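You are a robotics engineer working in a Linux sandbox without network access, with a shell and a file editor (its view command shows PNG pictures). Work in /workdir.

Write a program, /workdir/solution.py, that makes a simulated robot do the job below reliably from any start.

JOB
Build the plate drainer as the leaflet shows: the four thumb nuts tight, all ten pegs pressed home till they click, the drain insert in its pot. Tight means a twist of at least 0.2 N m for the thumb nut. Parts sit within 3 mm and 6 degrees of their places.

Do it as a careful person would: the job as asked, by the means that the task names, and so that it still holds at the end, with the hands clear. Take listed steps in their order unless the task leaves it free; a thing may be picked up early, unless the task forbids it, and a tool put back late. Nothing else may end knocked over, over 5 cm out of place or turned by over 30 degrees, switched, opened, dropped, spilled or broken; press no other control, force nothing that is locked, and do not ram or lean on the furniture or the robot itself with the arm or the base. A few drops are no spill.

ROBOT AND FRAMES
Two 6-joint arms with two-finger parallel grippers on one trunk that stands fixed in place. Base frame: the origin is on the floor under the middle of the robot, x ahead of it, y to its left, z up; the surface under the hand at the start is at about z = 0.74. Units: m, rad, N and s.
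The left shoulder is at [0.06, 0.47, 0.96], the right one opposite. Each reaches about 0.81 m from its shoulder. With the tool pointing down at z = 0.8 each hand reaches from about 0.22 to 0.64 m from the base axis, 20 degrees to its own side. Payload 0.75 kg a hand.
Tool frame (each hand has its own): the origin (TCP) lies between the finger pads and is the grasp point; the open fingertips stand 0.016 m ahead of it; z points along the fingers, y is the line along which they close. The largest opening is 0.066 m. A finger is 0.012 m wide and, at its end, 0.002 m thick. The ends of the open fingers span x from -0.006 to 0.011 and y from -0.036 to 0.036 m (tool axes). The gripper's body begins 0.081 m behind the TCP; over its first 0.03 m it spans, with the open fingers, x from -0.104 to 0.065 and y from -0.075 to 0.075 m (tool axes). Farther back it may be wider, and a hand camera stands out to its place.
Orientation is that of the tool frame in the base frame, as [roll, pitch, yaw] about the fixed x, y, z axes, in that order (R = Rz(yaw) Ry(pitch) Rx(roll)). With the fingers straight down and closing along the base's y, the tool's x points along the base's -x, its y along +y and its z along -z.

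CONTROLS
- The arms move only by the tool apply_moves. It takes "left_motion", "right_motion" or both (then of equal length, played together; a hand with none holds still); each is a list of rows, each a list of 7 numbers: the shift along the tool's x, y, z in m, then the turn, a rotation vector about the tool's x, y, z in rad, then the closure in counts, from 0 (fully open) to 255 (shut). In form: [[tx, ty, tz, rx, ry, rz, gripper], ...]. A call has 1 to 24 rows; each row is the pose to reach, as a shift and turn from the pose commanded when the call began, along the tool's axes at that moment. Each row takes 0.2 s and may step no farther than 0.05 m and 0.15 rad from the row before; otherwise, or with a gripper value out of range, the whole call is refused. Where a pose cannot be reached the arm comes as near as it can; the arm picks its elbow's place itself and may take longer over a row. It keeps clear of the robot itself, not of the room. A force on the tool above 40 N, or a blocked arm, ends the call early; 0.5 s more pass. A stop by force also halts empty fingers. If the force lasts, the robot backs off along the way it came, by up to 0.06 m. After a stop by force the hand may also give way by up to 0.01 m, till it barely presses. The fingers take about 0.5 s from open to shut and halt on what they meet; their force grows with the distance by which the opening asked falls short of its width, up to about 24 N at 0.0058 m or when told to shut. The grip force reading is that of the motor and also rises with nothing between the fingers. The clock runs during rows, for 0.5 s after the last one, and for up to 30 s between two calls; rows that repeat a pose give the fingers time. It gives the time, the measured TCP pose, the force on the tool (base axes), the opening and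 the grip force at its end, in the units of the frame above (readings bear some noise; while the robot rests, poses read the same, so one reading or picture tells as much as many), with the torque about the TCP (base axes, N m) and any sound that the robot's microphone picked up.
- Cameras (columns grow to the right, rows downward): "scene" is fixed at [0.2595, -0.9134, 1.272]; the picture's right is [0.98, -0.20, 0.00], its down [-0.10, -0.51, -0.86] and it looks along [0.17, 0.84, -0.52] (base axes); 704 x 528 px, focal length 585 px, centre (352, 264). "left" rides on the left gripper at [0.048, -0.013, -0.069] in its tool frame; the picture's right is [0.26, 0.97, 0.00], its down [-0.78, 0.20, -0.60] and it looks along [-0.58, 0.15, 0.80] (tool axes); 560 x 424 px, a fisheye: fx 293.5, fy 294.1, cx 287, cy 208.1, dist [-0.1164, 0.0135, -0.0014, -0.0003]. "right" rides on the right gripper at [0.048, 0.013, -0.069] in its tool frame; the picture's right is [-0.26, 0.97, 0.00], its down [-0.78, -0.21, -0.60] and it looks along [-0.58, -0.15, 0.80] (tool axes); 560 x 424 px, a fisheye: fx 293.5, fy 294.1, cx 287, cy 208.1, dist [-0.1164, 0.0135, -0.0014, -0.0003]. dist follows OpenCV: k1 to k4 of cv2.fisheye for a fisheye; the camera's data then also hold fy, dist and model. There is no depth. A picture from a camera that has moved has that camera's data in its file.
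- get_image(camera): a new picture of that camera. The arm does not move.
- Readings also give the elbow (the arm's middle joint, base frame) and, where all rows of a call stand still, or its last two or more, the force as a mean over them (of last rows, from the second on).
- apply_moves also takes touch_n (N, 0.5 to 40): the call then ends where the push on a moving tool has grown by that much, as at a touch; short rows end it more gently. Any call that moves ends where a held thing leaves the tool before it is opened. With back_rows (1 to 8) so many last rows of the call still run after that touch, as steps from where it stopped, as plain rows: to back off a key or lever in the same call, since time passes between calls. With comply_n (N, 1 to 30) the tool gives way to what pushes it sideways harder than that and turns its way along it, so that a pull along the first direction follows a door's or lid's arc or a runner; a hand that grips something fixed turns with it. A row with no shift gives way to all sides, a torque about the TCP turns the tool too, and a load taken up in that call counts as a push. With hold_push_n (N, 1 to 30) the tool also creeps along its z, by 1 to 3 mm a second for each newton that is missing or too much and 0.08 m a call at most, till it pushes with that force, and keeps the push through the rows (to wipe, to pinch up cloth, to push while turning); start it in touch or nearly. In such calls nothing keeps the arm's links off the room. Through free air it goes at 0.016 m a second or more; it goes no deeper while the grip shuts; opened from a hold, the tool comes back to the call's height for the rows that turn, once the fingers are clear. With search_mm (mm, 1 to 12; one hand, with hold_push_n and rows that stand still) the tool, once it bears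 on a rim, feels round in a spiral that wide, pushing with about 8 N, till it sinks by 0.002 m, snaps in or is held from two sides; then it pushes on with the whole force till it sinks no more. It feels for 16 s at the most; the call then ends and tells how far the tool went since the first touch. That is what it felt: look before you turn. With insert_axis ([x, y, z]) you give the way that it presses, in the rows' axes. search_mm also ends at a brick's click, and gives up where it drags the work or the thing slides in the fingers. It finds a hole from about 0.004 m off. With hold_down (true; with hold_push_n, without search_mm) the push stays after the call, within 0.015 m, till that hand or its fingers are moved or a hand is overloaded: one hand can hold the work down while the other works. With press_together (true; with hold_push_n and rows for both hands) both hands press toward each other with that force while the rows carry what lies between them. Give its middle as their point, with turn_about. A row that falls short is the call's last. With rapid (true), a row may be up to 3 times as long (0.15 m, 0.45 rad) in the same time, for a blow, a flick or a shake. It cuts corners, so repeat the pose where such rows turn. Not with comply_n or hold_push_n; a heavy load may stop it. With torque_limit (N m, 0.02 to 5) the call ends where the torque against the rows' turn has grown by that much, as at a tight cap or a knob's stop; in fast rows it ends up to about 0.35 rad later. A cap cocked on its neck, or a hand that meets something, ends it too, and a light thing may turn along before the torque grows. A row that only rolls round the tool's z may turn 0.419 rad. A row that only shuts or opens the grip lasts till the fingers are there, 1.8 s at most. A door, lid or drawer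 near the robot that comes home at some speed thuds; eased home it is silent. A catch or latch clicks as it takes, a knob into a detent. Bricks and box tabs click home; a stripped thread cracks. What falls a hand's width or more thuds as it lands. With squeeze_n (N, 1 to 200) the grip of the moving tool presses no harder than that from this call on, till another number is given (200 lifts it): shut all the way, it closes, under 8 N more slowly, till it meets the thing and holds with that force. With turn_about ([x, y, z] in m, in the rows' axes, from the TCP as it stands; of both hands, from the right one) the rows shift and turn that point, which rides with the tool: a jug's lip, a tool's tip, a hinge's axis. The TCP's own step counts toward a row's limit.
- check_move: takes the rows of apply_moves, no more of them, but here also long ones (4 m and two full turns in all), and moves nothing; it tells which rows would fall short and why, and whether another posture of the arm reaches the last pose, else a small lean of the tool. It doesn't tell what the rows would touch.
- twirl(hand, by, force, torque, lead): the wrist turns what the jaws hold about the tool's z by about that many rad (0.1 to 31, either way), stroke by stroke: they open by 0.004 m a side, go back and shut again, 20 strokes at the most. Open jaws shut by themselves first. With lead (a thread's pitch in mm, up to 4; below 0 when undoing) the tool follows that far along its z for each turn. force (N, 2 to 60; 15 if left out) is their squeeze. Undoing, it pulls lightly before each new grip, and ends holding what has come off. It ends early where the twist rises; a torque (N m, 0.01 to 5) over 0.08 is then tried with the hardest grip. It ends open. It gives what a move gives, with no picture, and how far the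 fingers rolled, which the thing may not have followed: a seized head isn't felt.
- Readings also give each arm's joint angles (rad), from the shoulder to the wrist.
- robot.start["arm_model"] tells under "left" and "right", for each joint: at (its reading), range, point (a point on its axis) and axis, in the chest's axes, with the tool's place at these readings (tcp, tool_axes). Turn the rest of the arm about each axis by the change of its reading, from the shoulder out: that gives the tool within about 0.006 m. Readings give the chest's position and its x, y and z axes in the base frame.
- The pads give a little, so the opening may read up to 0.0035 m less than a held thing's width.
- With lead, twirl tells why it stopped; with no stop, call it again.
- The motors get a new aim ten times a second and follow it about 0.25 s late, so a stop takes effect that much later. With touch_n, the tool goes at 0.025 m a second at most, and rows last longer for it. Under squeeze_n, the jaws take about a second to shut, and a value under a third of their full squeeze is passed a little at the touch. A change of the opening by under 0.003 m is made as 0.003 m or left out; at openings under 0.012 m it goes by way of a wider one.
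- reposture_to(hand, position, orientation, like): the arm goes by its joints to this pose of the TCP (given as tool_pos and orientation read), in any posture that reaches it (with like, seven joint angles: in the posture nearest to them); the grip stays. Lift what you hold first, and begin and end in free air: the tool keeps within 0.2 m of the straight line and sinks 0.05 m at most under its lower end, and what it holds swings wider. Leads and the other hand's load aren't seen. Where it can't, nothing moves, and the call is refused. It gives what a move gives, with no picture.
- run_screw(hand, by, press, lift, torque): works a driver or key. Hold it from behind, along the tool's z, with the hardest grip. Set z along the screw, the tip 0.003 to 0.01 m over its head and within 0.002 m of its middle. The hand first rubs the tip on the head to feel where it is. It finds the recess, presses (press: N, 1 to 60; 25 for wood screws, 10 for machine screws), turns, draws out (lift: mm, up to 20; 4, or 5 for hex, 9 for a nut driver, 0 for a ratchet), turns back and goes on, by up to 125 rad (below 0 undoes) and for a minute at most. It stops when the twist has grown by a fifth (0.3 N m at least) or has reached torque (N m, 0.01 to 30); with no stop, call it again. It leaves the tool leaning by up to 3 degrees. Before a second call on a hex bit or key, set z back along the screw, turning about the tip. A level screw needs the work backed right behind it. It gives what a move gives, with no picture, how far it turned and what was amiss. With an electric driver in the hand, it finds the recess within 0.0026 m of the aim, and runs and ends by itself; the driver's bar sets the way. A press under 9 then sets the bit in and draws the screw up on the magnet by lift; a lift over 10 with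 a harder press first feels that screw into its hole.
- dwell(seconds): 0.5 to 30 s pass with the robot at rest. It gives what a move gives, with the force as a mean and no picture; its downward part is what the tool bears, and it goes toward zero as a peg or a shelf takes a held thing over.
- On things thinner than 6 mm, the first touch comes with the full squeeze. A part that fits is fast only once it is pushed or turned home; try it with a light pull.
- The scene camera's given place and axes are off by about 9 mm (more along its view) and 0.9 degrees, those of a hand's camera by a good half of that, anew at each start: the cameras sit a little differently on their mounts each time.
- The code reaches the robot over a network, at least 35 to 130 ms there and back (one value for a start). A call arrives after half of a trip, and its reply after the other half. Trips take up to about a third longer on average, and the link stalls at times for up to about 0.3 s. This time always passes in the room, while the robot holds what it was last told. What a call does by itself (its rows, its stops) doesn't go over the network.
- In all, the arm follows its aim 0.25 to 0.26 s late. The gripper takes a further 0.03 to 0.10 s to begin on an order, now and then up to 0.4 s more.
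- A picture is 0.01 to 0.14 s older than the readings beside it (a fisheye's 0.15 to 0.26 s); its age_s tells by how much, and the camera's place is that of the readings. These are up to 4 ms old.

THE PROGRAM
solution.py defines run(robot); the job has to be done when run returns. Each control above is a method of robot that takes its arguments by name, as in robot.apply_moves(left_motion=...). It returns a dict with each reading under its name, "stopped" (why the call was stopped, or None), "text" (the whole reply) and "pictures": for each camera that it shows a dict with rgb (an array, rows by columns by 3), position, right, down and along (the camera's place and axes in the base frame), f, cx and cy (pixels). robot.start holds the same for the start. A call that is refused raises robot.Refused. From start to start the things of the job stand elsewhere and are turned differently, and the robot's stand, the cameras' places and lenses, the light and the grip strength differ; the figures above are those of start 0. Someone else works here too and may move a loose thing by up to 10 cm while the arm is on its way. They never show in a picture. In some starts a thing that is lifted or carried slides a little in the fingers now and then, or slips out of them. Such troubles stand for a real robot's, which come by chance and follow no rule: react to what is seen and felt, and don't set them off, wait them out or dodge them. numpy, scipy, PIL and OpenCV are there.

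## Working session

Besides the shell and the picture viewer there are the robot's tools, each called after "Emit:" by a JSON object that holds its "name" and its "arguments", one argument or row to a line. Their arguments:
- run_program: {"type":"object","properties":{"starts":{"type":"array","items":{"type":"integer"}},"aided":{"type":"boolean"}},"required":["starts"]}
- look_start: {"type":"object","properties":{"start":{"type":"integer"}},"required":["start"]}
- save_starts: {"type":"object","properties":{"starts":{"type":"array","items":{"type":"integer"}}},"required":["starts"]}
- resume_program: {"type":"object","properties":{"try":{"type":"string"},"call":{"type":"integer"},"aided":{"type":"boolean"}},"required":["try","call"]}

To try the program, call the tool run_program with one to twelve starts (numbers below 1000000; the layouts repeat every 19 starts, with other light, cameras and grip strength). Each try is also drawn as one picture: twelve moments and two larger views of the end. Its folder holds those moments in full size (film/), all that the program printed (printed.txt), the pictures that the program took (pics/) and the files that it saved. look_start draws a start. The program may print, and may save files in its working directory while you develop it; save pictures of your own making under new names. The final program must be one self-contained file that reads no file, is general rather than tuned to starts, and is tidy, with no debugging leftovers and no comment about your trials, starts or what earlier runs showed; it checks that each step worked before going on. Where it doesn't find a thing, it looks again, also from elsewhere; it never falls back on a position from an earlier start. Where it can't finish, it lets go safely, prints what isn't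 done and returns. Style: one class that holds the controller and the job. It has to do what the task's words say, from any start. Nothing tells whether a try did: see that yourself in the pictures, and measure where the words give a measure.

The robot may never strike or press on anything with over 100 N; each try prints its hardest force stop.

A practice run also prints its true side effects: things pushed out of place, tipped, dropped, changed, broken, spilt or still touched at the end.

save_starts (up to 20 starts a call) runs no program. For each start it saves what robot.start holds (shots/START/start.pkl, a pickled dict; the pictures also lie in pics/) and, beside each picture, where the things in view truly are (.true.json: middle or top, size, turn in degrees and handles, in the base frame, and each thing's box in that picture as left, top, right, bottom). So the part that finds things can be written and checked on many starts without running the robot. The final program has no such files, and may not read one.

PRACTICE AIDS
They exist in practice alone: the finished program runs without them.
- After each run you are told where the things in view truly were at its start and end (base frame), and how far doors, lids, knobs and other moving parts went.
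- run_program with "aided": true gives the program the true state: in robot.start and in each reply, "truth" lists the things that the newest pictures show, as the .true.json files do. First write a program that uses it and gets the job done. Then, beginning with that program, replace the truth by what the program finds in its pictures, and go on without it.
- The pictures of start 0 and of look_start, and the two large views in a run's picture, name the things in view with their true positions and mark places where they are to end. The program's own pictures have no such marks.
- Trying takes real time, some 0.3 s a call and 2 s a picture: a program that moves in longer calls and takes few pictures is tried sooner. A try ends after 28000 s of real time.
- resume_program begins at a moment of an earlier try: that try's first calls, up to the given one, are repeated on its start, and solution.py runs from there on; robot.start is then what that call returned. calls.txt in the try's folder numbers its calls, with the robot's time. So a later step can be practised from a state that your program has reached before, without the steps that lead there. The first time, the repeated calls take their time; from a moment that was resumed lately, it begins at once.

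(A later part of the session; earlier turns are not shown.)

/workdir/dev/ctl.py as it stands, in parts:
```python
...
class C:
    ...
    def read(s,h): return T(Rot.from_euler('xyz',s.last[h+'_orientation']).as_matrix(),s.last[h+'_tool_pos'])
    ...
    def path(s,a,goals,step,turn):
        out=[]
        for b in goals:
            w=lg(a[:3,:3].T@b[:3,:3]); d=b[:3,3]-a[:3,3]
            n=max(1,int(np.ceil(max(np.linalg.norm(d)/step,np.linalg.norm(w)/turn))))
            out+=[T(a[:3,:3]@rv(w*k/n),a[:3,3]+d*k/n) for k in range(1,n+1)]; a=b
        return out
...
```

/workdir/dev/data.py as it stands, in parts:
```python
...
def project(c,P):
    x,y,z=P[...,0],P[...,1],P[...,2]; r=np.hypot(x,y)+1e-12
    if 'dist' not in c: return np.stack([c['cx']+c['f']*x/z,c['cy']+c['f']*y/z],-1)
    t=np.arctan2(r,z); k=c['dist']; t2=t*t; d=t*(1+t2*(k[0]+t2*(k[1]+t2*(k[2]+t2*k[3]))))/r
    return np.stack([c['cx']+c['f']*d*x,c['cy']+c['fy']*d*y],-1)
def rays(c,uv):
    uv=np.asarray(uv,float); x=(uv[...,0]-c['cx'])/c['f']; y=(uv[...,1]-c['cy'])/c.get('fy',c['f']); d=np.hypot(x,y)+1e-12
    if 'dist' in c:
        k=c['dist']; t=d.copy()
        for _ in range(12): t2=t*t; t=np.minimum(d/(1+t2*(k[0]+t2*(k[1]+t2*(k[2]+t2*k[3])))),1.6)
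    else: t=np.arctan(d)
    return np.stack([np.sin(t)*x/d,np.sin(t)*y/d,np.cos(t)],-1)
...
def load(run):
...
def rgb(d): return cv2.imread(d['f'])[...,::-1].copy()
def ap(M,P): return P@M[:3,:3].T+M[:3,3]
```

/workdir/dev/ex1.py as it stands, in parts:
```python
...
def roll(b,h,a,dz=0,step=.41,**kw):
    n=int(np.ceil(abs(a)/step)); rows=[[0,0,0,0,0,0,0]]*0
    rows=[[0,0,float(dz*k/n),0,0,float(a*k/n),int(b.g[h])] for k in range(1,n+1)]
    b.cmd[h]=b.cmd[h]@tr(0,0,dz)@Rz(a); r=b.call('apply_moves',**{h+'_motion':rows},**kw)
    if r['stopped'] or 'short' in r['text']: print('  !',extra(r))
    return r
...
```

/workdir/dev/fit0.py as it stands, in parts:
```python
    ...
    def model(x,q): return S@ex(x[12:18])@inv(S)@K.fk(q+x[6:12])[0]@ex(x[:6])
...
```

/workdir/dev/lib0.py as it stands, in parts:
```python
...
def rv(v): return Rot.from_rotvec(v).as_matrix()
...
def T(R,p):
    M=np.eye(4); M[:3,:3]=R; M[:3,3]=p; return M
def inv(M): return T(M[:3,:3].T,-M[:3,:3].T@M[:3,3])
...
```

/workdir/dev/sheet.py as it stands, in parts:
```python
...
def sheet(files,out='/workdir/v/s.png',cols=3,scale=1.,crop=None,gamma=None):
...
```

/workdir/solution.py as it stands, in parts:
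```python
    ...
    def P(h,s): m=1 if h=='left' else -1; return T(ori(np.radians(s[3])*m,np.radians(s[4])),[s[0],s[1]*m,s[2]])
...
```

View /workdir/v/s.png

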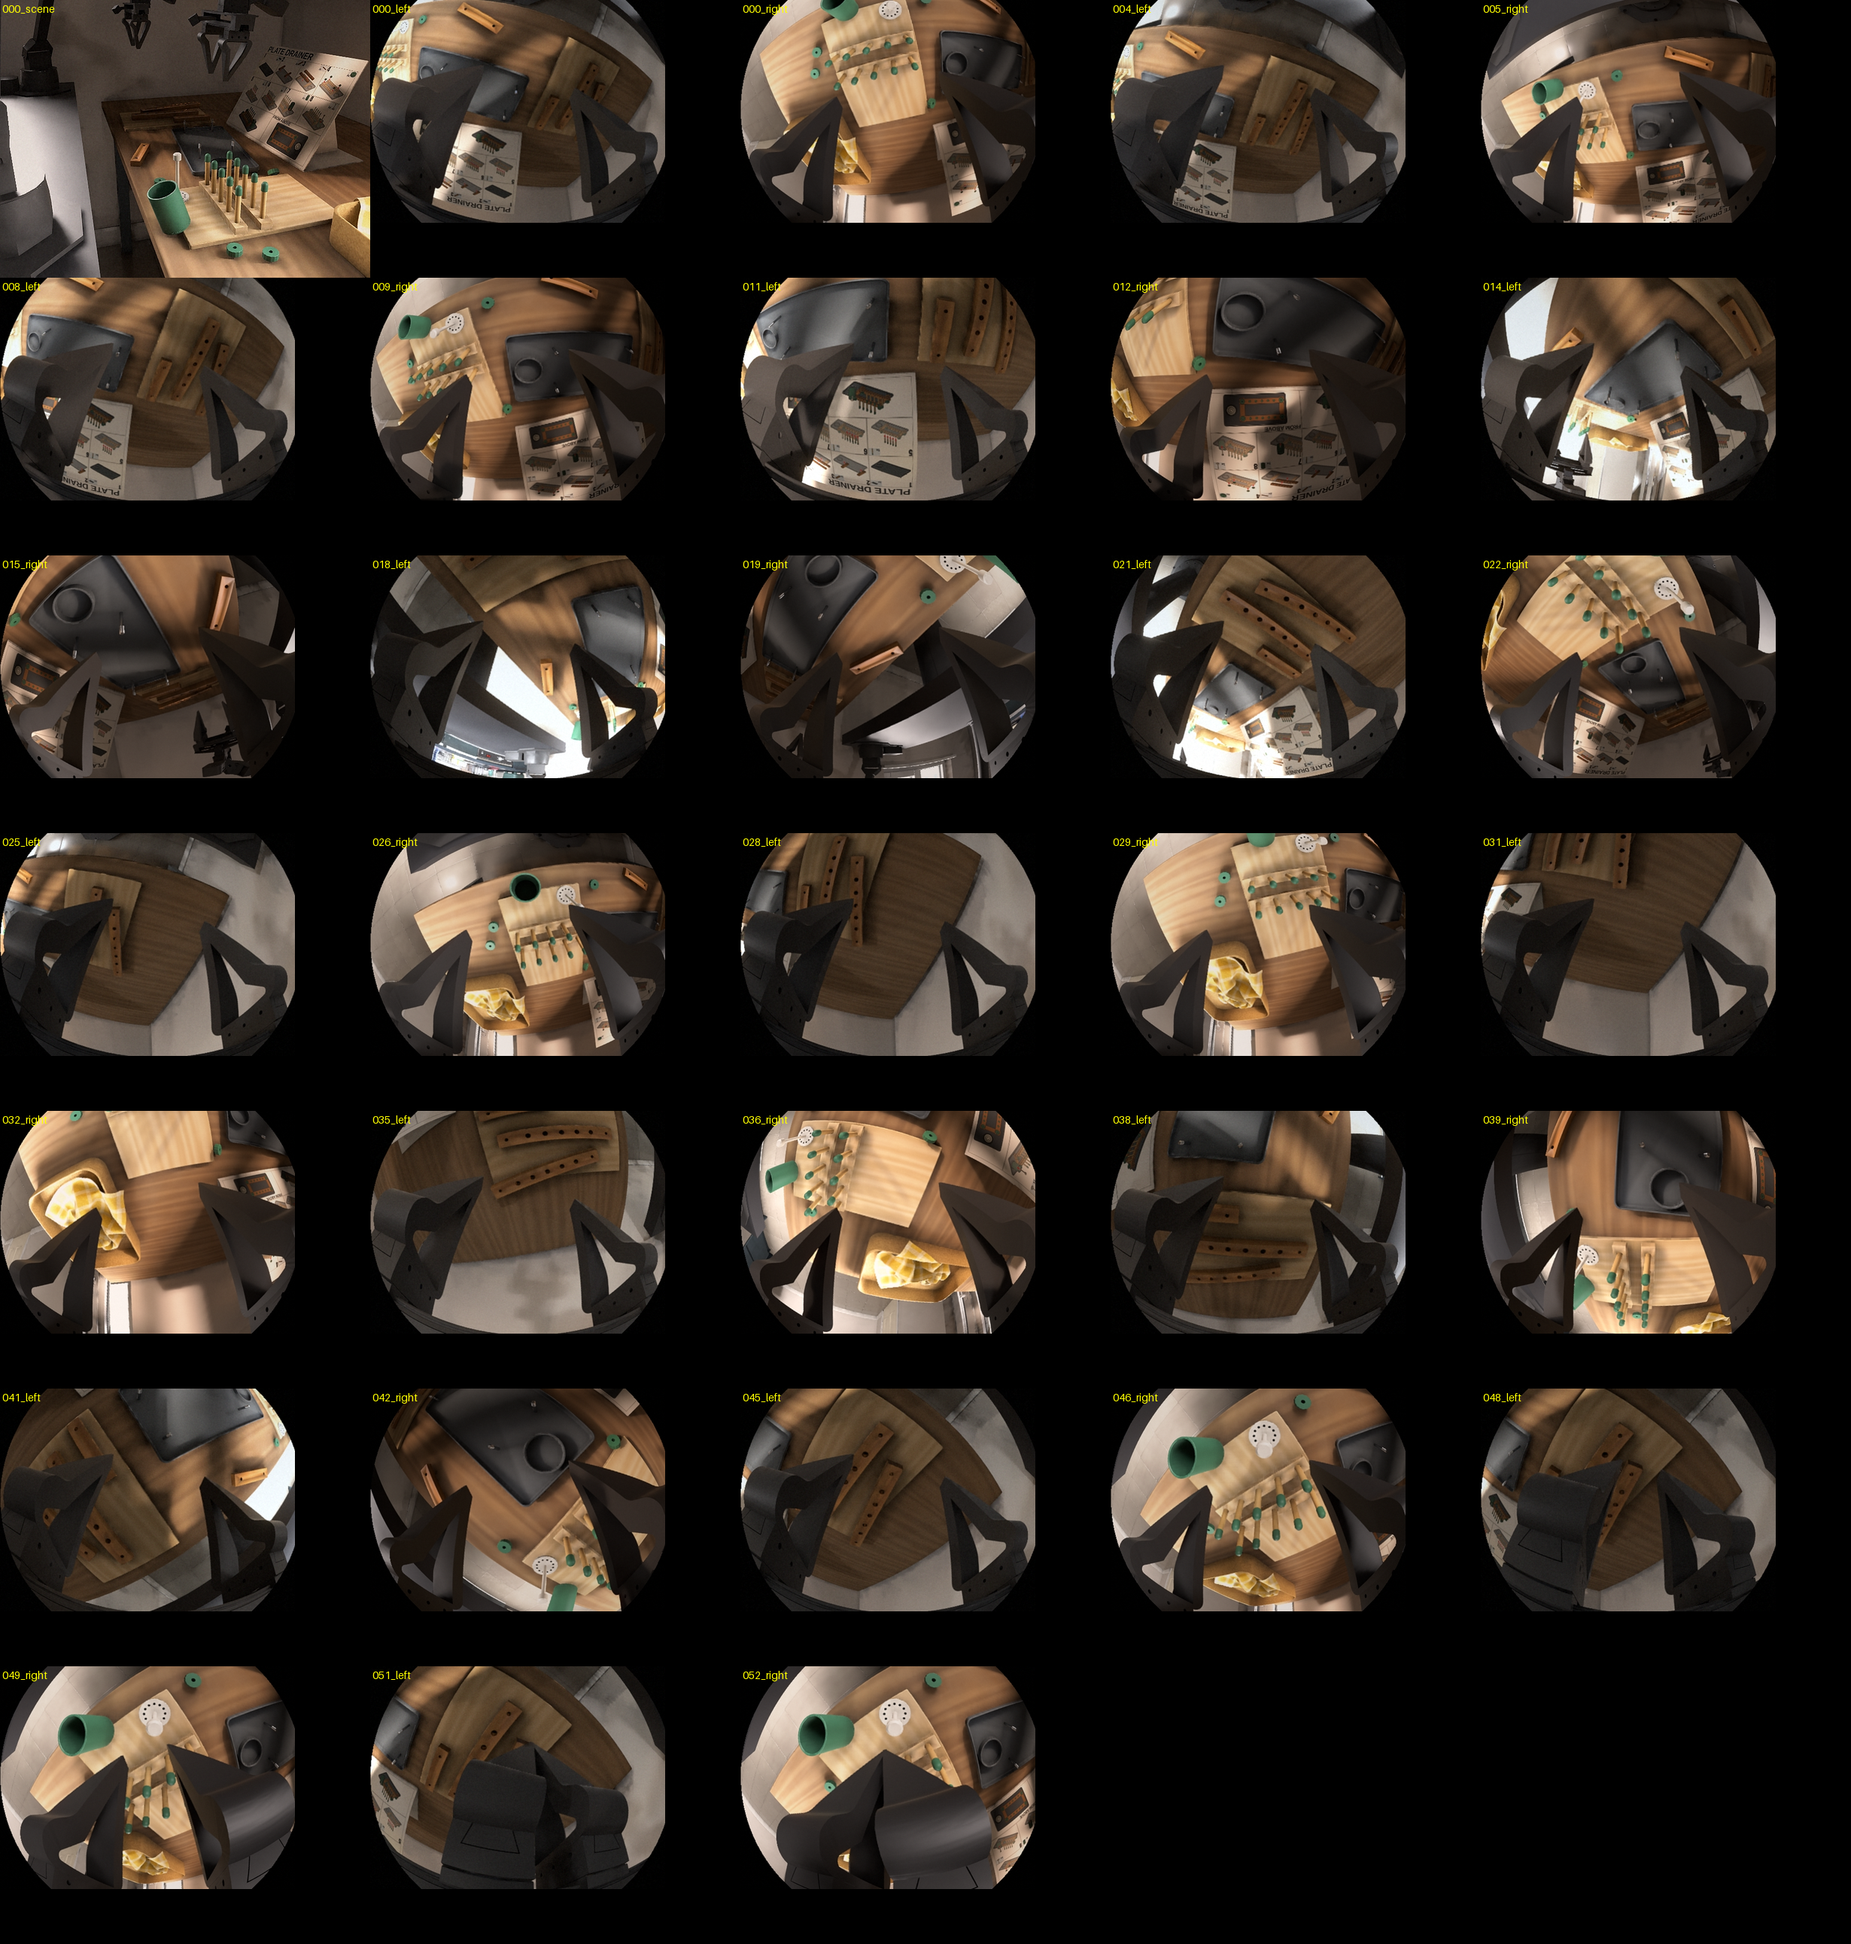

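View /workdir/start0/pics/000_scene.png

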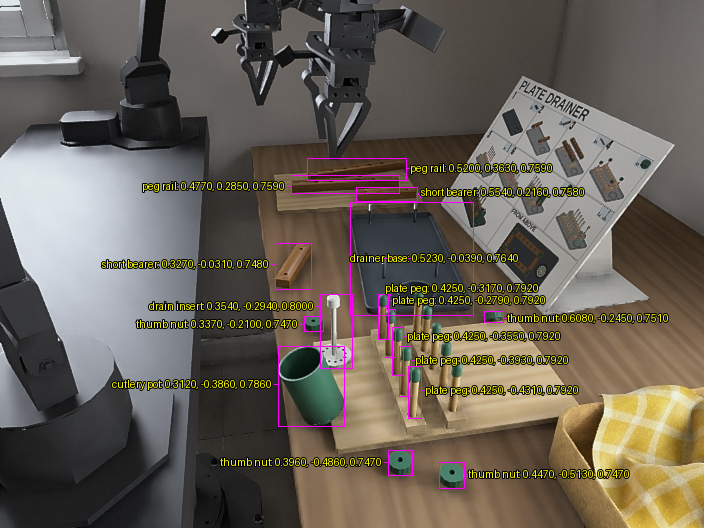

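```bash
cd /workdir; ls runs/017_start13/pics/*.png runs/016_start13/pics/*.png runs/015_start13/pics/*.png runs/013_start13/pics/*.png | xargs -n1 basename | tr '\n' ' '; python3 - <<'E'
import sys; sys.path.insert(0,'dev')
from sheet import sheet
import glob
g=lambda r:sorted(glob.glob(f'runs/{r}/pics/*.png'))
a=g('017_start13'); b=g('016_start13'); c=g('013_start13')
print(len(a),len(b),len(c))
sheet([a[6],a[7],a[-3],b[6],c[6],'runs/018_start20/pics/012_right.png'],cols=3,scale=1.15,gamma=.8)
E
```

```text
000_left.png 000_right.png 000_scene.png 005_left.png 011_left.png 013_left.png 016_left.png 024_left.png 027_left.png 030_left.png 036_left.png 043_left.png 045_right.png 047_right.png 053_right.png 056_right.png 058_right.png 064_right.png 068_right.png 071_left.png 078_left.png 080_left.png 083_left.png 091_left.png 100_left.png 108_left.png 116_left.png 125_left.png 128_left.png 131_left.png 137_left.png 140_left.png 142_left.png 148_left.png 151_left.png 153_scene.png 025_left.png 027_left.png 029_left.png 031_left.png 033_left.png 036_left.png 038_left.png 040_left.png 042_left.png 044_left.png 047_left.png 049_left.png 051_left.png 053_left.png 055_left.png 057_left.png 173_right.png 175_right.png 180_right.png 184_right.png 186_right.png 188_right.png 190_right.png 195_right.png 201_right.png 206_right.png 170_right.png 175_right.png 178_right.png 180_right.png 182_right.png 184_right.png 187_right.png 189_right.png 191_right.png 193_right.png 195_right.png 197_right.png 199_right.png 201_right.png 205_right.png 208_right.png 212_right.png 215_right.png 217_right.png 219_right.png 222_right.png 224_right.png 226_right.png 228_right.png 230_right.png 232_right.png 234_right.png 236_right.png 238_right.png 243_right.png 244_scene.png 31 10 36
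```

View /workdir/v/s.png

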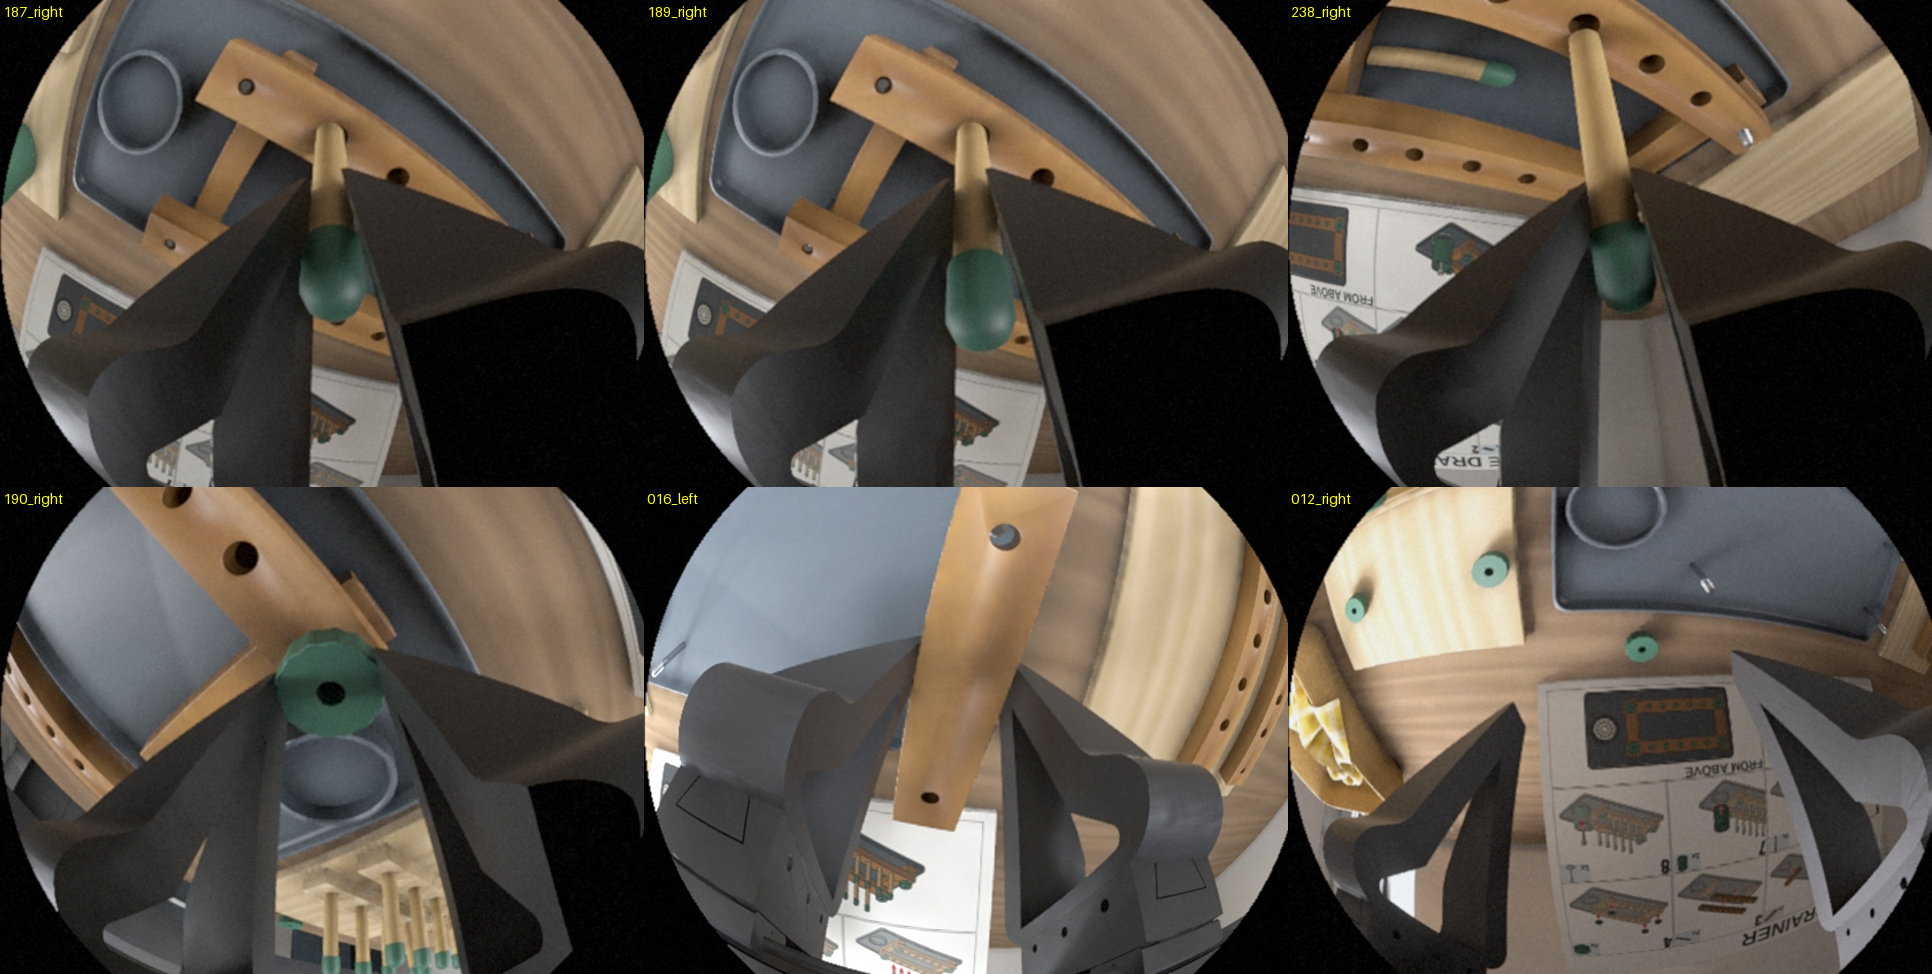

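```bash
cd /workdir; python3 - <<'E'
import sys; sys.path.insert(0,'dev')
from sheet import sheet
from data import *
o=[]
for i in (45,48,51):
    A=[]
    st,D=load('018_start20')
    im=rgb([d for d in D if d['id']==i][0]); im=(255*(im/255.)**.6).astype(np.uint8); im=cv2.resize(im,None,fx=2,fy=2,interpolation=cv2.INTER_CUBIC)[160:]
    for x in range(0,560,50): cv2.line(im,(2*x,0),(2*x,8),(255,255,0)); cv2.putText(im,str(x),(2*x,22),0,.45,(255,255,0))
    for y in range(100,424,50):
        cv2.putText(im,str(y),(0,2*y-160),0,.45,(255,255,0))
        for x in range(0,560,50): cv2.drawMarker(im,(2*x,2*y-160),(0,255,255),cv2.MARKER_CROSS,5)
    o.append(im); print([d['w'] for d in D if d['id']==i])
sheet(o[:2],cols=1)
d=D[0]; print(d['c']); print(inv(d['tool'])@d['C']*1e3)
E
```

```text
[0.066]
[0.0269]
[0.0]
{'position': [0.2267, 0.1335, 1.0869], 'right': [-0.255, 0.9665, 0.0292], 'down': [0.7873, 0.1901, 0.5866], 'along': [0.5613, 0.1726, -0.8094], 'f': 293.5, 'cx': 287.0, 'cy': 208.1, 'fy': 294.1, 'dist': [-0.1164, 0.0135, -0.0014, -0.0003], 'model': 'fisheye', 'age_s': 0.186}
[[ 254.02 -776.32 -576.89   47.25]
 [ 967.2   204.72  150.4   -13.07]
 [   1.35 -596.17  802.86  -69.89]
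 [   0.      0.      0.   1000.  ]]
```

View /workdir/v/s.png

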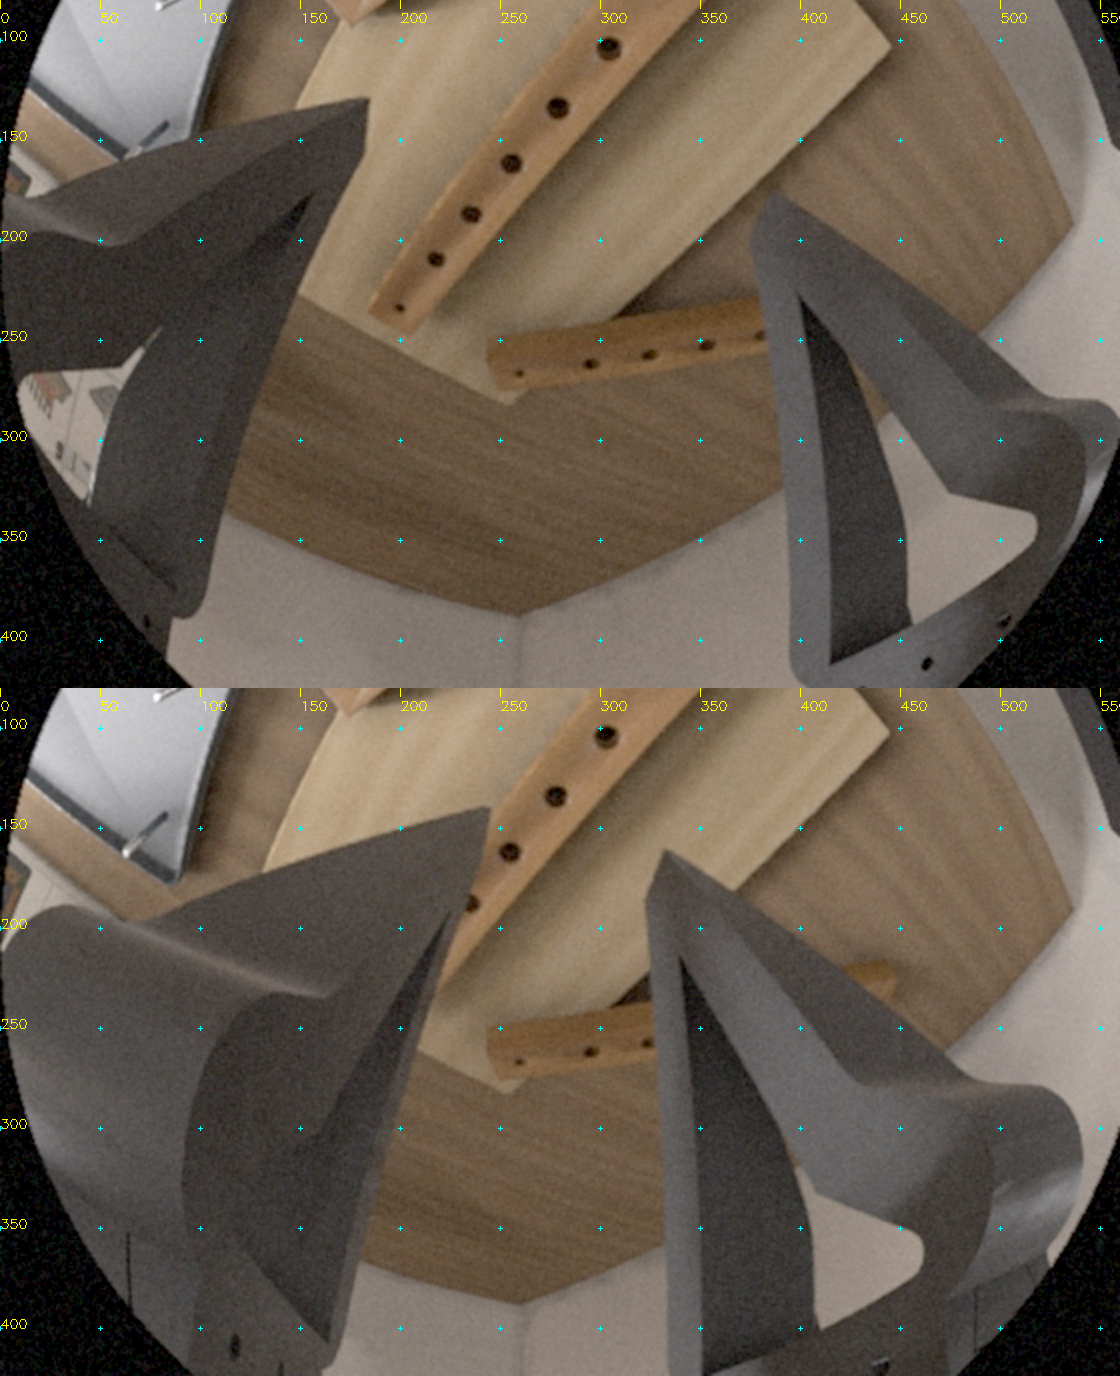

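```bash
cd /workdir; cat > /tmp/f.py <<'E'
import sys; sys.path.insert(0,'dev')
from data import *
from scipy.optimize import least_squares
st,D=load('018_start20'); d=D[0]; c=d['c']; M0=inv(d['tool'])@d['C']
obs={(.066,-1):dict(A=[(184,129)],B=[(182,158)],of=[(20,178),(90,148)],ib=[(150,226),(112,338),(103,375)],K=[(62,202)]),
(.066,1):dict(A=[(385,174)],B=[(376,200)],of=[(490,246),(522,278)],ib=[(390,325),(396,412)],C=[(522,279)],K=[(490,283)]),
(.0269,-1):dict(A=[(244,139)],of=[(135,171),(66,198)],ib=[(209,261),(182,365),(168,415)],C=[(66,198)],K=[(163,233)]),
(.0269,1):dict(A=[(333,161)],B=[(323,186)],of=[(368,181),(473,261),(492,277)],ib=[(332,358),(335,420)],C=[(492,278)],K=[(430,277)])}
def res(x):
    M=M0@T(rv(x[:3]),x[3:6]); P=dict(A=x[6:9],B=x[9:12],C=x[12:15],D=np.r_[x[15:17],-.05],K=x[17:20]); r=[]
    for (w,s),o in obs.items():
        Q={k:ap(inv(M),(p+[0,w/2,0])*[1,s,1]) for k,p in P.items()}
        for k,L in o.items():
            for u in L:
                if k in Q: r+=list(project(c,Q[k])-u)
                else:
                    n=np.cross(*( (Q['A'],Q['C']) if k=='of' else (Q['B'],Q['D']))); r.append(293*rays(c,u)@n/np.linalg.norm(n))
    return np.r_[r,x[:3]/.008,x[3:6]/.005,(x[8]-.016)/.0003,(x[11]-.016)/.001,(x[6]+x[9])/.001]
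x=np.r_[np.zeros(6),.004,0,.016,-.004,0,.016,.02,.02,-.03,-.03,0,.02,0,-.03]
s=least_squares(res,x,x_scale=.001); print(s.fun.round(1)); print(np.degrees(s.x[:3]),s.x[3:]*1e3)
E
python3 /tmp/f.py
```

```text
[ 0.8 -0.9  0.8 -0.3 -2.1  2.  -0.5 -0.6  1.  -0.   1.4  1.3  0.6 -1.8 -0.4 -2.   1.1  2.2 -1.6  2.5 -0.1  0.3 -1.3  0.3 -0.  -0.3 -0.1 -0.6 -1.9  1.9 -0.5  0.1  0.1 -0.7  0.8 -1.2 -0.7  1.  -1.2
 -0.7 -1.1  1.6 -0.6 -1.6 -1.   0.   0.5 -0.2  0.5  0.6  0.1  0.4  1.3  0.3 -1.2  0.1]
[-0.09  0.25  0.26] [  0.66   2.21   6.63   5.04   0.96  16.1   -4.93   0.2   14.77  15.9   25.76 -39.   -28.61   6.83  14.85   7.23 -39.31]
```

```bash
cd /workdir; mkdir -p src; cat > src/a_geo.py <<'E'
"""Builds the plate drainer: bearers, rails, thumb nuts, pegs, pot and insert.

Every part has a small model of convex pieces whose outlines are fitted to the
hand cameras' pictures. The drainer's base doubles as the target on which both
arms are calibrated.
"""
from types import SimpleNamespace as Record

import cv2
import numpy as np
from scipy.optimize import least_squares
from scipy.spatial.transform import Rotation

TABLE = 0.74
UP = np.array([0.0, 0.0, 1.0])
DOWN = np.diag([-1.0, 1.0, -1.0])


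# ---------------------------------------------------------------- geometry

def rot(vector):
    return cv2.Rodrigues(np.asarray(vector, float))[0]


def rotvec(matrix):
    return Rotation.from_matrix(matrix[:3, :3]).as_rotvec()


def frame(position=(0, 0, 0), axes=None):
    pose = np.eye(4)
    pose[:3, 3] = position
    if axes is not None:
        pose[:3, :3] = axes
    return pose


def shift(x=0.0, y=0.0, z=0.0):
    return frame((x, y, z))


def spin(x=0.0, y=0.0, z=0.0):
    return frame(axes=rot((x, y, z)))


def twist(six):
    return frame(six[:3], rot(six[3:6]))


def inverse(pose):
    return frame(-pose[:3, :3].T @ pose[:3, 3], pose[:3, :3].T)


def carry(pose, points):
    return np.asarray(points) @ pose[:3, :3].T + pose[:3, 3]


def nudged(pose, six):
    """The pose shifted, and turned about its own origin, along the outer axes."""
    return frame(pose[:3, 3] + six[:3], rot(six[3:6]) @ pose[:3, :3])


def gap(start, end):
    """The nudge that takes one pose to another."""
    return np.r_[end[:3, 3] - start[:3, 3], rotvec(end[:3, :3] @ start[:3, :3].T)]


def size(vectors):
    return np.sqrt(np.sum(np.square(vectors), axis=-1))


def unit(vectors):
    return vectors / (size(vectors)[..., None] + 1e-12)


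def heading(vector):
    return np.arctan2(vector[1], vector[0])


def wrap(angle, period=2 * np.pi):
    return (angle + period / 2) % period - period / 2


def lean(pose):
    """The angle between a pose's z axis and the vertical, whichever way up."""
    return np.arccos(min(1.0, abs(pose[2, 2])))


def pointing(yaw, tilt=0.0, toward=None):
    """Tool axes: fingers down, camera facing along yaw, tips swung out toward a heading."""
    toward = yaw if toward is None else toward
    return rot(np.array([np.sin(toward), -np.cos(toward), 0]) * tilt) @ rot(UP * yaw) @ DOWN


def squared(rows):
    """The rotation nearest to three given axes."""
    left, _, right = np.linalg.svd(np.array(rows, float).T)
    return left @ right


# ---------------------------------------------------------------- kinematics

def chain_of(model, chest):
    used = [0, 1, 3, 4, 5, 6]
    return Record(at=np.array(model["at"])[used], limits=np.array(model["range"])[used],
                  points=np.array(model["point"])[used] + chest,
                  axes=unit(np.array(model["axis"], float)[used]),
                  tool=frame(np.array(model["tcp"]) + chest, squared(model["tool_axes"])))


def forward(chain, joints):
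    """The tool's pose, its Jacobian and a point on every joint."""
    turned, moved = np.eye(3), np.zeros(3)
    axes, points = np.empty((6, 3)), np.empty((6, 3))
    for j in range(6):
        axes[j] = turned @ chain.axes[j]
        points[j] = turned @ chain.points[j] + moved
        turned = turned @ rot(chain.axes[j] * (joints[j] - chain.at[j]))
        moved = points[j] - turned @ chain.points[j]
    pose = frame(moved, turned) @ chain.tool
    return pose, np.c_[np.cross(axes, pose[:3, 3] - points), axes].T, points


def solve_joints(chain, goal, joints):
    """Joint angles near the given ones that reach the goal, and the miss that is left."""
    joints = np.array(joints, float)
    for _ in range(25):
        pose, jacobian, _ = forward(chain, joints)
        miss = gap(pose, goal)
        if np.abs(miss).max() < 2e-6:
            break
        step = np.linalg.solve(jacobian.T @ jacobian + 1e-6 * np.eye(6), jacobian.T @ miss)
        joints += step * min(1.0, 0.5 / np.abs(step).max())
    return joints, np.abs(miss).max()

E
cat > src/b_shape.py <<'E'

# ---------------------------------------------------------------- shapes

def circle(radius, z, x=0.0, y=0.0, count=20):
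    angles = np.arange(count) * 2 * np.pi / count
    radius /= np.sqrt(np.cos(np.pi / count))
    return np.c_[x + radius * np.cos(angles), y + radius * np.sin(angles), np.full(count, z)]


def drum(radius, low, high, x=0.0, y=0.0):
    return np.r_[circle(radius, low, x, y), circle(radius, high, x, y)]


def block(length, width, height):
    return np.array([[x, y, z] for x in (-length, length) for y in (-width, width)
                     for z in (-height, height)]) / 2


def piece(points, look, facing=0, weight=1.0):
    """A convex piece. One with a facing is a flat mark, seen only from that side along z."""
    return Record(points=np.array(points, float), look=look, facing=facing, weight=weight)


STUDS = [(u, v) for u in (-0.140, 0.068) for v in (-0.045, 0.045)]
RING = 0.1275


def base_shape(length=0.335, width=0.170, corner=0.006, rim=0.012, ring=0.034, ring_top=0.026,
               ring_at=RING, stud=0.0025, stud_top=0.049):
    tray = [circle(corner, z, x * (length / 2 - corner), y * (width / 2 - corner), 12)
            for x in (-1, 1) for y in (-1, 1) for z in (0, rim)]
    return ([piece(np.vstack(tray), "grey")]
            + [piece(circle(ring, ring_top, ring_at, count=32), "any", 1, 0.3)]
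            + [piece(drum(stud, 0.006, stud_top, u, v), "any", 0, 0.5) for u, v in STUDS])


def finger_shape(opening, tip=(5.0, 1.0, 16.0), heel=(-5.0, 0.2, 15.0), outer=(15.9, 25.8, -39.0),
                 inner=(-28.6, 6.8, -50.0), knee=(15.0, 7.0, -39.0)):
    blade = np.array([tip, heel, outer, inner, knee]) / 1000 + [0, opening / 2, 0]
    return [piece(blade * [1, side, 1], "finger") for side in (-1, 1)]

E
cat > src/c_vision.py <<'E'

# ---------------------------------------------------------------- pictures

# Per look: the colour mix whose step locates an edge, and the log-colour mix
# in which the inside has to exceed the outside, with the excess that is enough.
LOOKS = {
    "grey": ((-1, 0, 1), (-1, 0, 1), 0.15),
    "finger": ((-1, 0, 1), (-1, 0, 1), 0.15),
    "white": (None, (-1, 0, 1), 0.10),
    "green": ((-1, 1, 0), (-1, 1, 0), 0.12),
    "hole": ((-1, 0, 0), (-1, 0, 0), 0.20),
    "wood": (None, (1, 0, -1), 0.10),
    "any": (None, None, 0),
}


def pixels(lens, points):
    """Where points in a fisheye camera's frame fall in its picture."""
    off_axis = np.hypot(points[..., 0], points[..., 1]) + 1e-12
    angle = np.minimum(np.arctan2(off_axis, points[..., 2]), 1.5)
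    square = angle * angle
    k = lens["dist"]
    scale = angle * (1 + square * (k[0] + square * (k[1] + square * (k[2] + square * k[3]))))
    scale /= off_axis
    return np.stack([lens["cx"] + lens["f"] * scale * points[..., 0],
                     lens["cy"] + lens["fy"] * scale * points[..., 1]], -1)


def sample(image, places, border=0):
    return cv2.remap(image, places.astype(np.float32), None, cv2.INTER_LINEAR,
                     borderMode=cv2.BORDER_CONSTANT, borderValue=border)


def outline(part, seen_from, spacing):
    """Points along a piece's silhouette in the camera's frame, with outward normals."""
    corners = carry(seen_from, part.points)
    ranges = size(corners)
    sights = corners / ranges[:, None]
    middle = unit(sights.mean(0))
    across = unit(np.array([middle[2], 0, -middle[0]]))
    plane = sights @ np.c_[across, np.cross(middle, across)]
    plane /= np.maximum(sights @ middle, 0.05)[:, None]
    first = cv2.convexHull(plane.astype(np.float32), returnPoints=False)[:, 0]
    second = np.roll(first, -1)
    lengths = size(sights[second] - sights[first]) + 1e-9
    ends = np.cumsum(lengths)
    count = int(np.clip(ends[-1] / spacing, 12, 240))
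    along = (np.arange(count) + 0.5) * ends[-1] / count
    side = np.searchsorted(ends, along)
    rest = (ends[side] - along) / lengths[side]
    first, second = first[side], second[side]
    near, far = rest / ranges[first], (1 - rest) / ranges[second]
    points = (near[:, None] * corners[first] + far[:, None] * corners[second])
    normals = unit(np.cross(sights[first], sights[second]))
    return points / (near + far)[:, None], -normals * np.sign(normals @ middle)[:, None]


def paint(image, lens, seen_from, parts, value, margin=2):
    """Fills the silhouettes of the solid pieces."""
    for part in parts:
        if not part.facing:
            points, normals = outline(part, seen_from, 0.02)
            if points[:, 2].max() > 0:
                border = pixels(lens, unit(points) + normals * margin / lens["f"])
                cv2.fillPoly(image, [np.round(border).astype(np.int32)], float(value))


def edge_profiles(view, parts, pose, reach):
    """How much like its edge the picture looks across each visible point of the outline."""
    seen_from = inverse(view.camera) @ pose
    focal = view.lens["f"]
    steps = np.arange(-reach - 3, reach + 4) / focal
    found = []
    for index, part in enumerate(parts):
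        if part.facing:
            centre = carry(seen_from, part.points.mean(0))
            if -part.facing * unit(centre) @ seen_from[:3, 2] < 0.25:
                continue
        if not part.look:
            continue
        points, normals = outline(part, seen_from, 4 / focal)
        world = carry(view.camera, points)
        sights = unit(points)
        places = pixels(view.lens, sights[:, None] + steps[:, None] * normals[:, None])
        cover = sample(view.cover, places, 9.0)
        shown = cover[:, reach + 3] < world[:, 2] + 0.004
        if not shown.any():
            continue
        colour = sample(view.rgb, places[shown])
        sums = np.cumsum(np.pad(colour, ((0, 0), (1, 0), (0, 0))), 1)
        inside, outside = (sums[:, 3:-4] - sums[:, :-7]) / 3, (sums[:, 7:] - sums[:, 4:-3]) / 3
        drop = colour[:, 2:-4] - colour[:, 4:-2]
        locate, test, enough = LOOKS[part.look]
        strength = size(drop) / 1.7 if locate is None else np.maximum(drop @ locate, 0)
        strength /= (inside + outside).mean(-1) / 2 + 15
        if test is not None:
            strength *= np.clip(np.log((inside + 6) / (outside + 6)) @ test / enough, 0, 1)
        strength *= cover[shown][:, 3:-3] < 5
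        turned = normals[shown] @ view.camera[:3, :3].T * (focal / size(points[shown]))[:, None]
        slopes = np.c_[turned, np.cross(world[shown] - pose[:3, 3], turned)]
        found.append((strength, slopes, np.full(len(slopes), part.weight),
                      np.full(len(slopes), index), places[shown][:, 3:-3]))
    return found


def best_edges(strength, expected, spread):
    """Per profile, the strongest edge near the expected offset: its offset and its certainty."""
    reach = strength.shape[1] // 2
    offsets = np.arange(-reach + 1, reach)
    before, here, after = strength[:, :-2], strength[:, 1:-1], strength[:, 2:]
    peaks = here * ((here >= before) & (here > after))
    best = np.argmax(peaks * np.exp(-0.5 * ((offsets - expected[:, None]) / spread) ** 2), 1)
    rows = np.arange(len(best))
    before, here, after = before[rows, best], here[rows, best], after[rows, best]
    fine = np.clip(0.5 * (after - before) / np.maximum(2 * here - before - after, 1e-6), -0.5, 0.5)
    peak = peaks[rows, best]
    return offsets[best] + fine, peak ** 2 / (peak ** 2 + 0.05 ** 2)


def fit(parts, pose, views, doubt, reaches=(10, 6, 4)):
    """Fits a shape's pose to the edges in some views, from a guess with the given doubt."""
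    guess, prior = pose, np.diag(1 / np.square(doubt))
    result = Record(pose=pose, score=0.0, count=0, info=prior, scores=np.zeros(len(parts)))
    for stage, reach in enumerate(reaches):
        found = [row for view in views for row in edge_profiles(view, parts, pose, reach)]
        if not found:
            return result
        strength, slopes, weight, index, places = (np.concatenate(column) for column in zip(*found))
        step, earlier = np.zeros(6), gap(guess, pose)
        last = stage == len(reaches) - 1
        for spread in np.geomspace(reach * 0.7, 1.5 if last else reach * 0.3, 5):
            offset, certainty = best_edges(strength, slopes @ step, spread)
            for _ in range(2):
                miss = offset - slopes @ step
                trust = weight * certainty / (1 + (2 * miss / spread) ** 2) ** 2 / spread ** 2
                info = slopes.T * trust @ slopes
                step = np.linalg.solve(info + prior, slopes.T @ (trust * offset) - prior @ earlier)
        pose = nudged(pose, step)
    miss = offset - slopes @ step
    match = certainty * np.exp(-0.5 * (miss / 1.2) ** 2)
    counts = np.bincount(index, minlength=len(parts))
    return Record(pose=pose, score=match @ weight / weight.sum(), count=len(match), info=info + prior,
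                  scores=np.bincount(index, match, len(parts)) / np.maximum(counts, 1),
                  places=places, offset=offset, miss=miss, match=match, index=index, trust=trust)


def flatten(view, image, height, xs, ys, fill=0.0):
    """A picture as seen from straight above, on a level plane; rows run along x."""
    grid = np.stack(np.broadcast_arrays(xs[:, None], ys[None, :], height), -1)
    places = pixels(view.lens, carry(inverse(view.camera), grid))
    return sample(image, places, fill), sample(view.cover, places, 9.0) < 5


def tint(view, mix):
    return (np.log(view.rgb + 6) @ np.float32(mix)).astype(np.float32)

E
cat > dev/vt.py <<'E'
import sys,glob,os,json,pickle,time
sys.path.insert(0,'/workdir/dev')
for f in ('a_geo','b_shape','c_vision'): exec(compile(open(f'/workdir/src/{f}.py').read(),f,'exec'))
import data as DD
from sheet import sheet
np.set_printoptions(precision=2,suppress=True,linewidth=200)
RUNS=sorted(os.path.basename(p) for p in glob.glob('/workdir/runs/01[89]_*'))
def mkview(d,mount=None):
    rgb=cv2.GaussianBlur(DD.rgb(d).astype(np.float32),(0,0),.7); c=d['c']
    v=Record(hand=d['h'],lens=c,rgb=rgb,camera=d['C'],width=d['w'],tool=d['tool'],q=d['q'],id=d['id'],truth=d['truth'])
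    yy,xx=np.mgrid[:424,:560]; v.blank=np.where((np.hypot(xx-c['cx'],yy-c['cy'])>c['f']*.945)|(xx<2)|(yy<2)|(xx>557)|(yy>421),9,0).astype(np.float32); v.cover=v.blank.copy()
    return v
def draw(v,parts,pose,im=None,col=(255,255,0),z=2,g=.7):
    if im is None: im=cv2.resize((255*(v.rgb/255)**g).astype(np.uint8),None,fx=z,fy=z,interpolation=cv2.INTER_CUBIC)
    for p in parts:
        P,_=outline(p,inverse(v.camera)@pose,3/293)
        for u in pixels(v.lens,P):
            x,y=np.round((u+.5)*z-.5).astype(int)
            if 0<=y<im.shape[0] and 0<=x<im.shape[1]: im[y,x]=col
    return im
def tpose(t,z=None):
    p=np.array(t['centre']); 
    if z is not None: p[2]=z
    return frame(p,rot(UP*np.radians(t['yaw'])))
E
cat > /tmp/t.py <<'E'
from vt import *
o=[]
for run in RUNS[:2]:
    st,D=DD.load(run)
    for d in D[-6:]:
        v=mkview(d); mount=inverse(v.tool)@v.camera; v.camera=mount
        P=finger_shape(v.width); t=time.time(); r=fit(P,np.eye(4),[v],[.005]*3+[.01]*3,(24,16,8,4)); print(run,v.id,v.width,r.score,r.count,gap(np.eye(4),r.pose)*1e3,time.time()-t)
        im=draw(v,P,r.pose,z=1); im[v.blank>0]//=2; im[v.blank>0,2]+=60; o.append(im)
sheet(o,cols=4,scale=.85)
E
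PYTHONPATH=dev python3 /tmp/t.py
```

```text
Traceback (most recent call last):
  File "/tmp/t.py", line 1, in <module>
    from vt import *
  File "/workdir/dev/vt.py", line 3, in <module>
    for f in ('a_geo','b_shape','c_vision'): exec(compile(open(f'/workdir/src/{f}.py').read(),f,'exec'))
                                             ~~~~^^^^^^^^^^^^^^^^^^^^^^^^^^^^^^^^^^^^^^^^^^^^^^^^^^^^^^^
  File "a_geo", line 9, in <module>
    rgb=cv2.GaussianBlur(DD.rgb(d).astype(np.float32),(0,0),.7); c=d['c']
    ^^^^^^
ModuleNotFoundError: No module named 'cv2'
```

View /workdir/v/s.png

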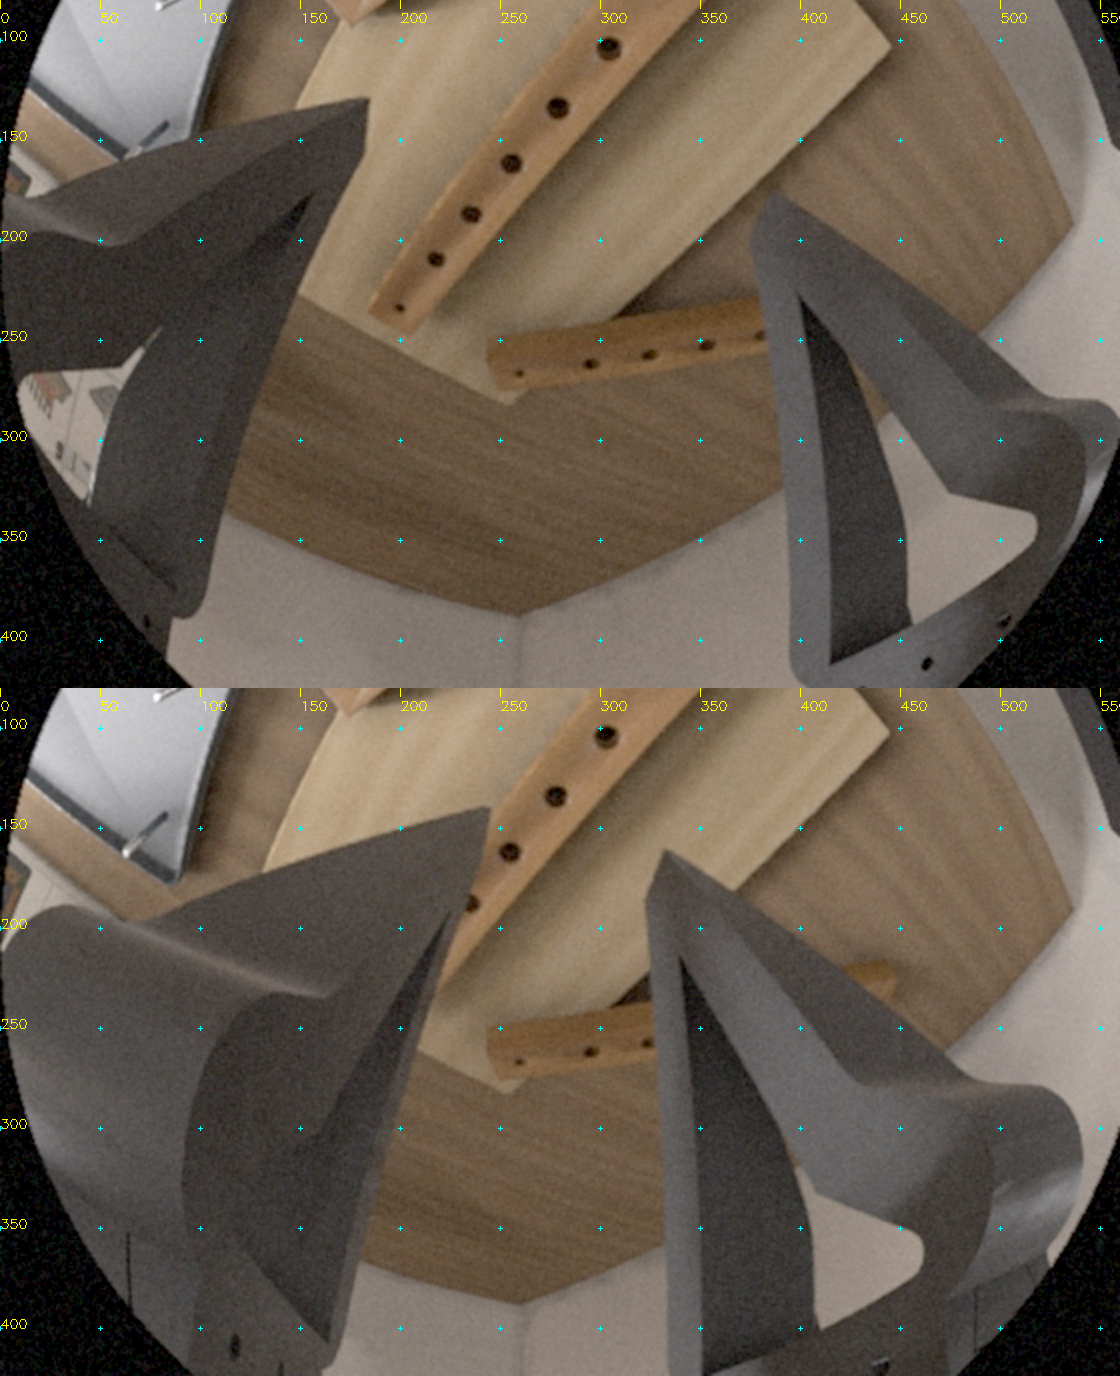

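```bash
cd /workdir; echo $PYTHONPATH; sed -i 's/,9,0).astype/,9,-9).astype/' dev/vt.py; cat > /workdir/py <<'E'
#!/bin/bash
cd /workdir; PYTHONPATH=$PYTHONPATH:/workdir/dev OMP_NUM_THREADS=1 OPENBLAS_NUM_THREADS=1 exec python3 "$@"
E
chmod +x py; ./py /tmp/t.py
```

```text
018_start19 45 0.066 0.5214946807269794 274 [ 2.77  4.97 10.02  5.14  5.39 -4.17] 0.013331413269042969
018_start19 46 0.066 0.3986154098486305 307 [ 3.03 -2.21 -3.91 -0.32  7.15 -7.31] 0.012752532958984375
018_start19 48 0.0269 0.5175633030234709 281 [ 2.78  4.73  9.61  5.55  6.65 -2.81] 0.015198707580566406
018_start19 49 0.0269 0.45559947820735136 319 [ 2.87 -1.96 -3.1  -0.1  -1.73 -8.19] 0.011682987213134766
018_start19 51 0.0 0.0868782158442161 308 [ 2.4  -1.24 -0.06  3.54  3.15 -1.33] 0.01090693473815918
018_start19 52 0.0 0.24195753611619947 294 [-0.14 -3.12  1.42  1.27  0.69 -0.49] 0.012466907501220703
018_start20 45 0.066 0.5026784292138389 313 [ 5.81 -2.96 -4.83  9.16  3.61 -2.38] 0.013594627380371094
018_start20 46 0.066 0.4321599939185523 294 [-0.55  0.32 -1.28 -2.05  2.93 -4.66] 0.012560367584228516
018_start20 48 0.0269 0.5714010851431003 329 [ 5.31 -2.75 -3.72  3.3   5.5  -3.35] 0.015421867370605469
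018_start20 49 0.0269 0.41704697614372255 307 [-0.81  0.56 -1.68 -2.25  0.48  0.8 ] 0.013456344604492188
018_start20 51 0.0 0.26375188489698326 301 [ 2.06 -1.85  1.94  8.02  8.   -2.2 ] 0.010931015014648438
018_start20 52 0.0 0.23767608586940417 302 [-2.05 -1.42 -2.28  2.1   2.83 -1.57] 0.011466503143310547
```

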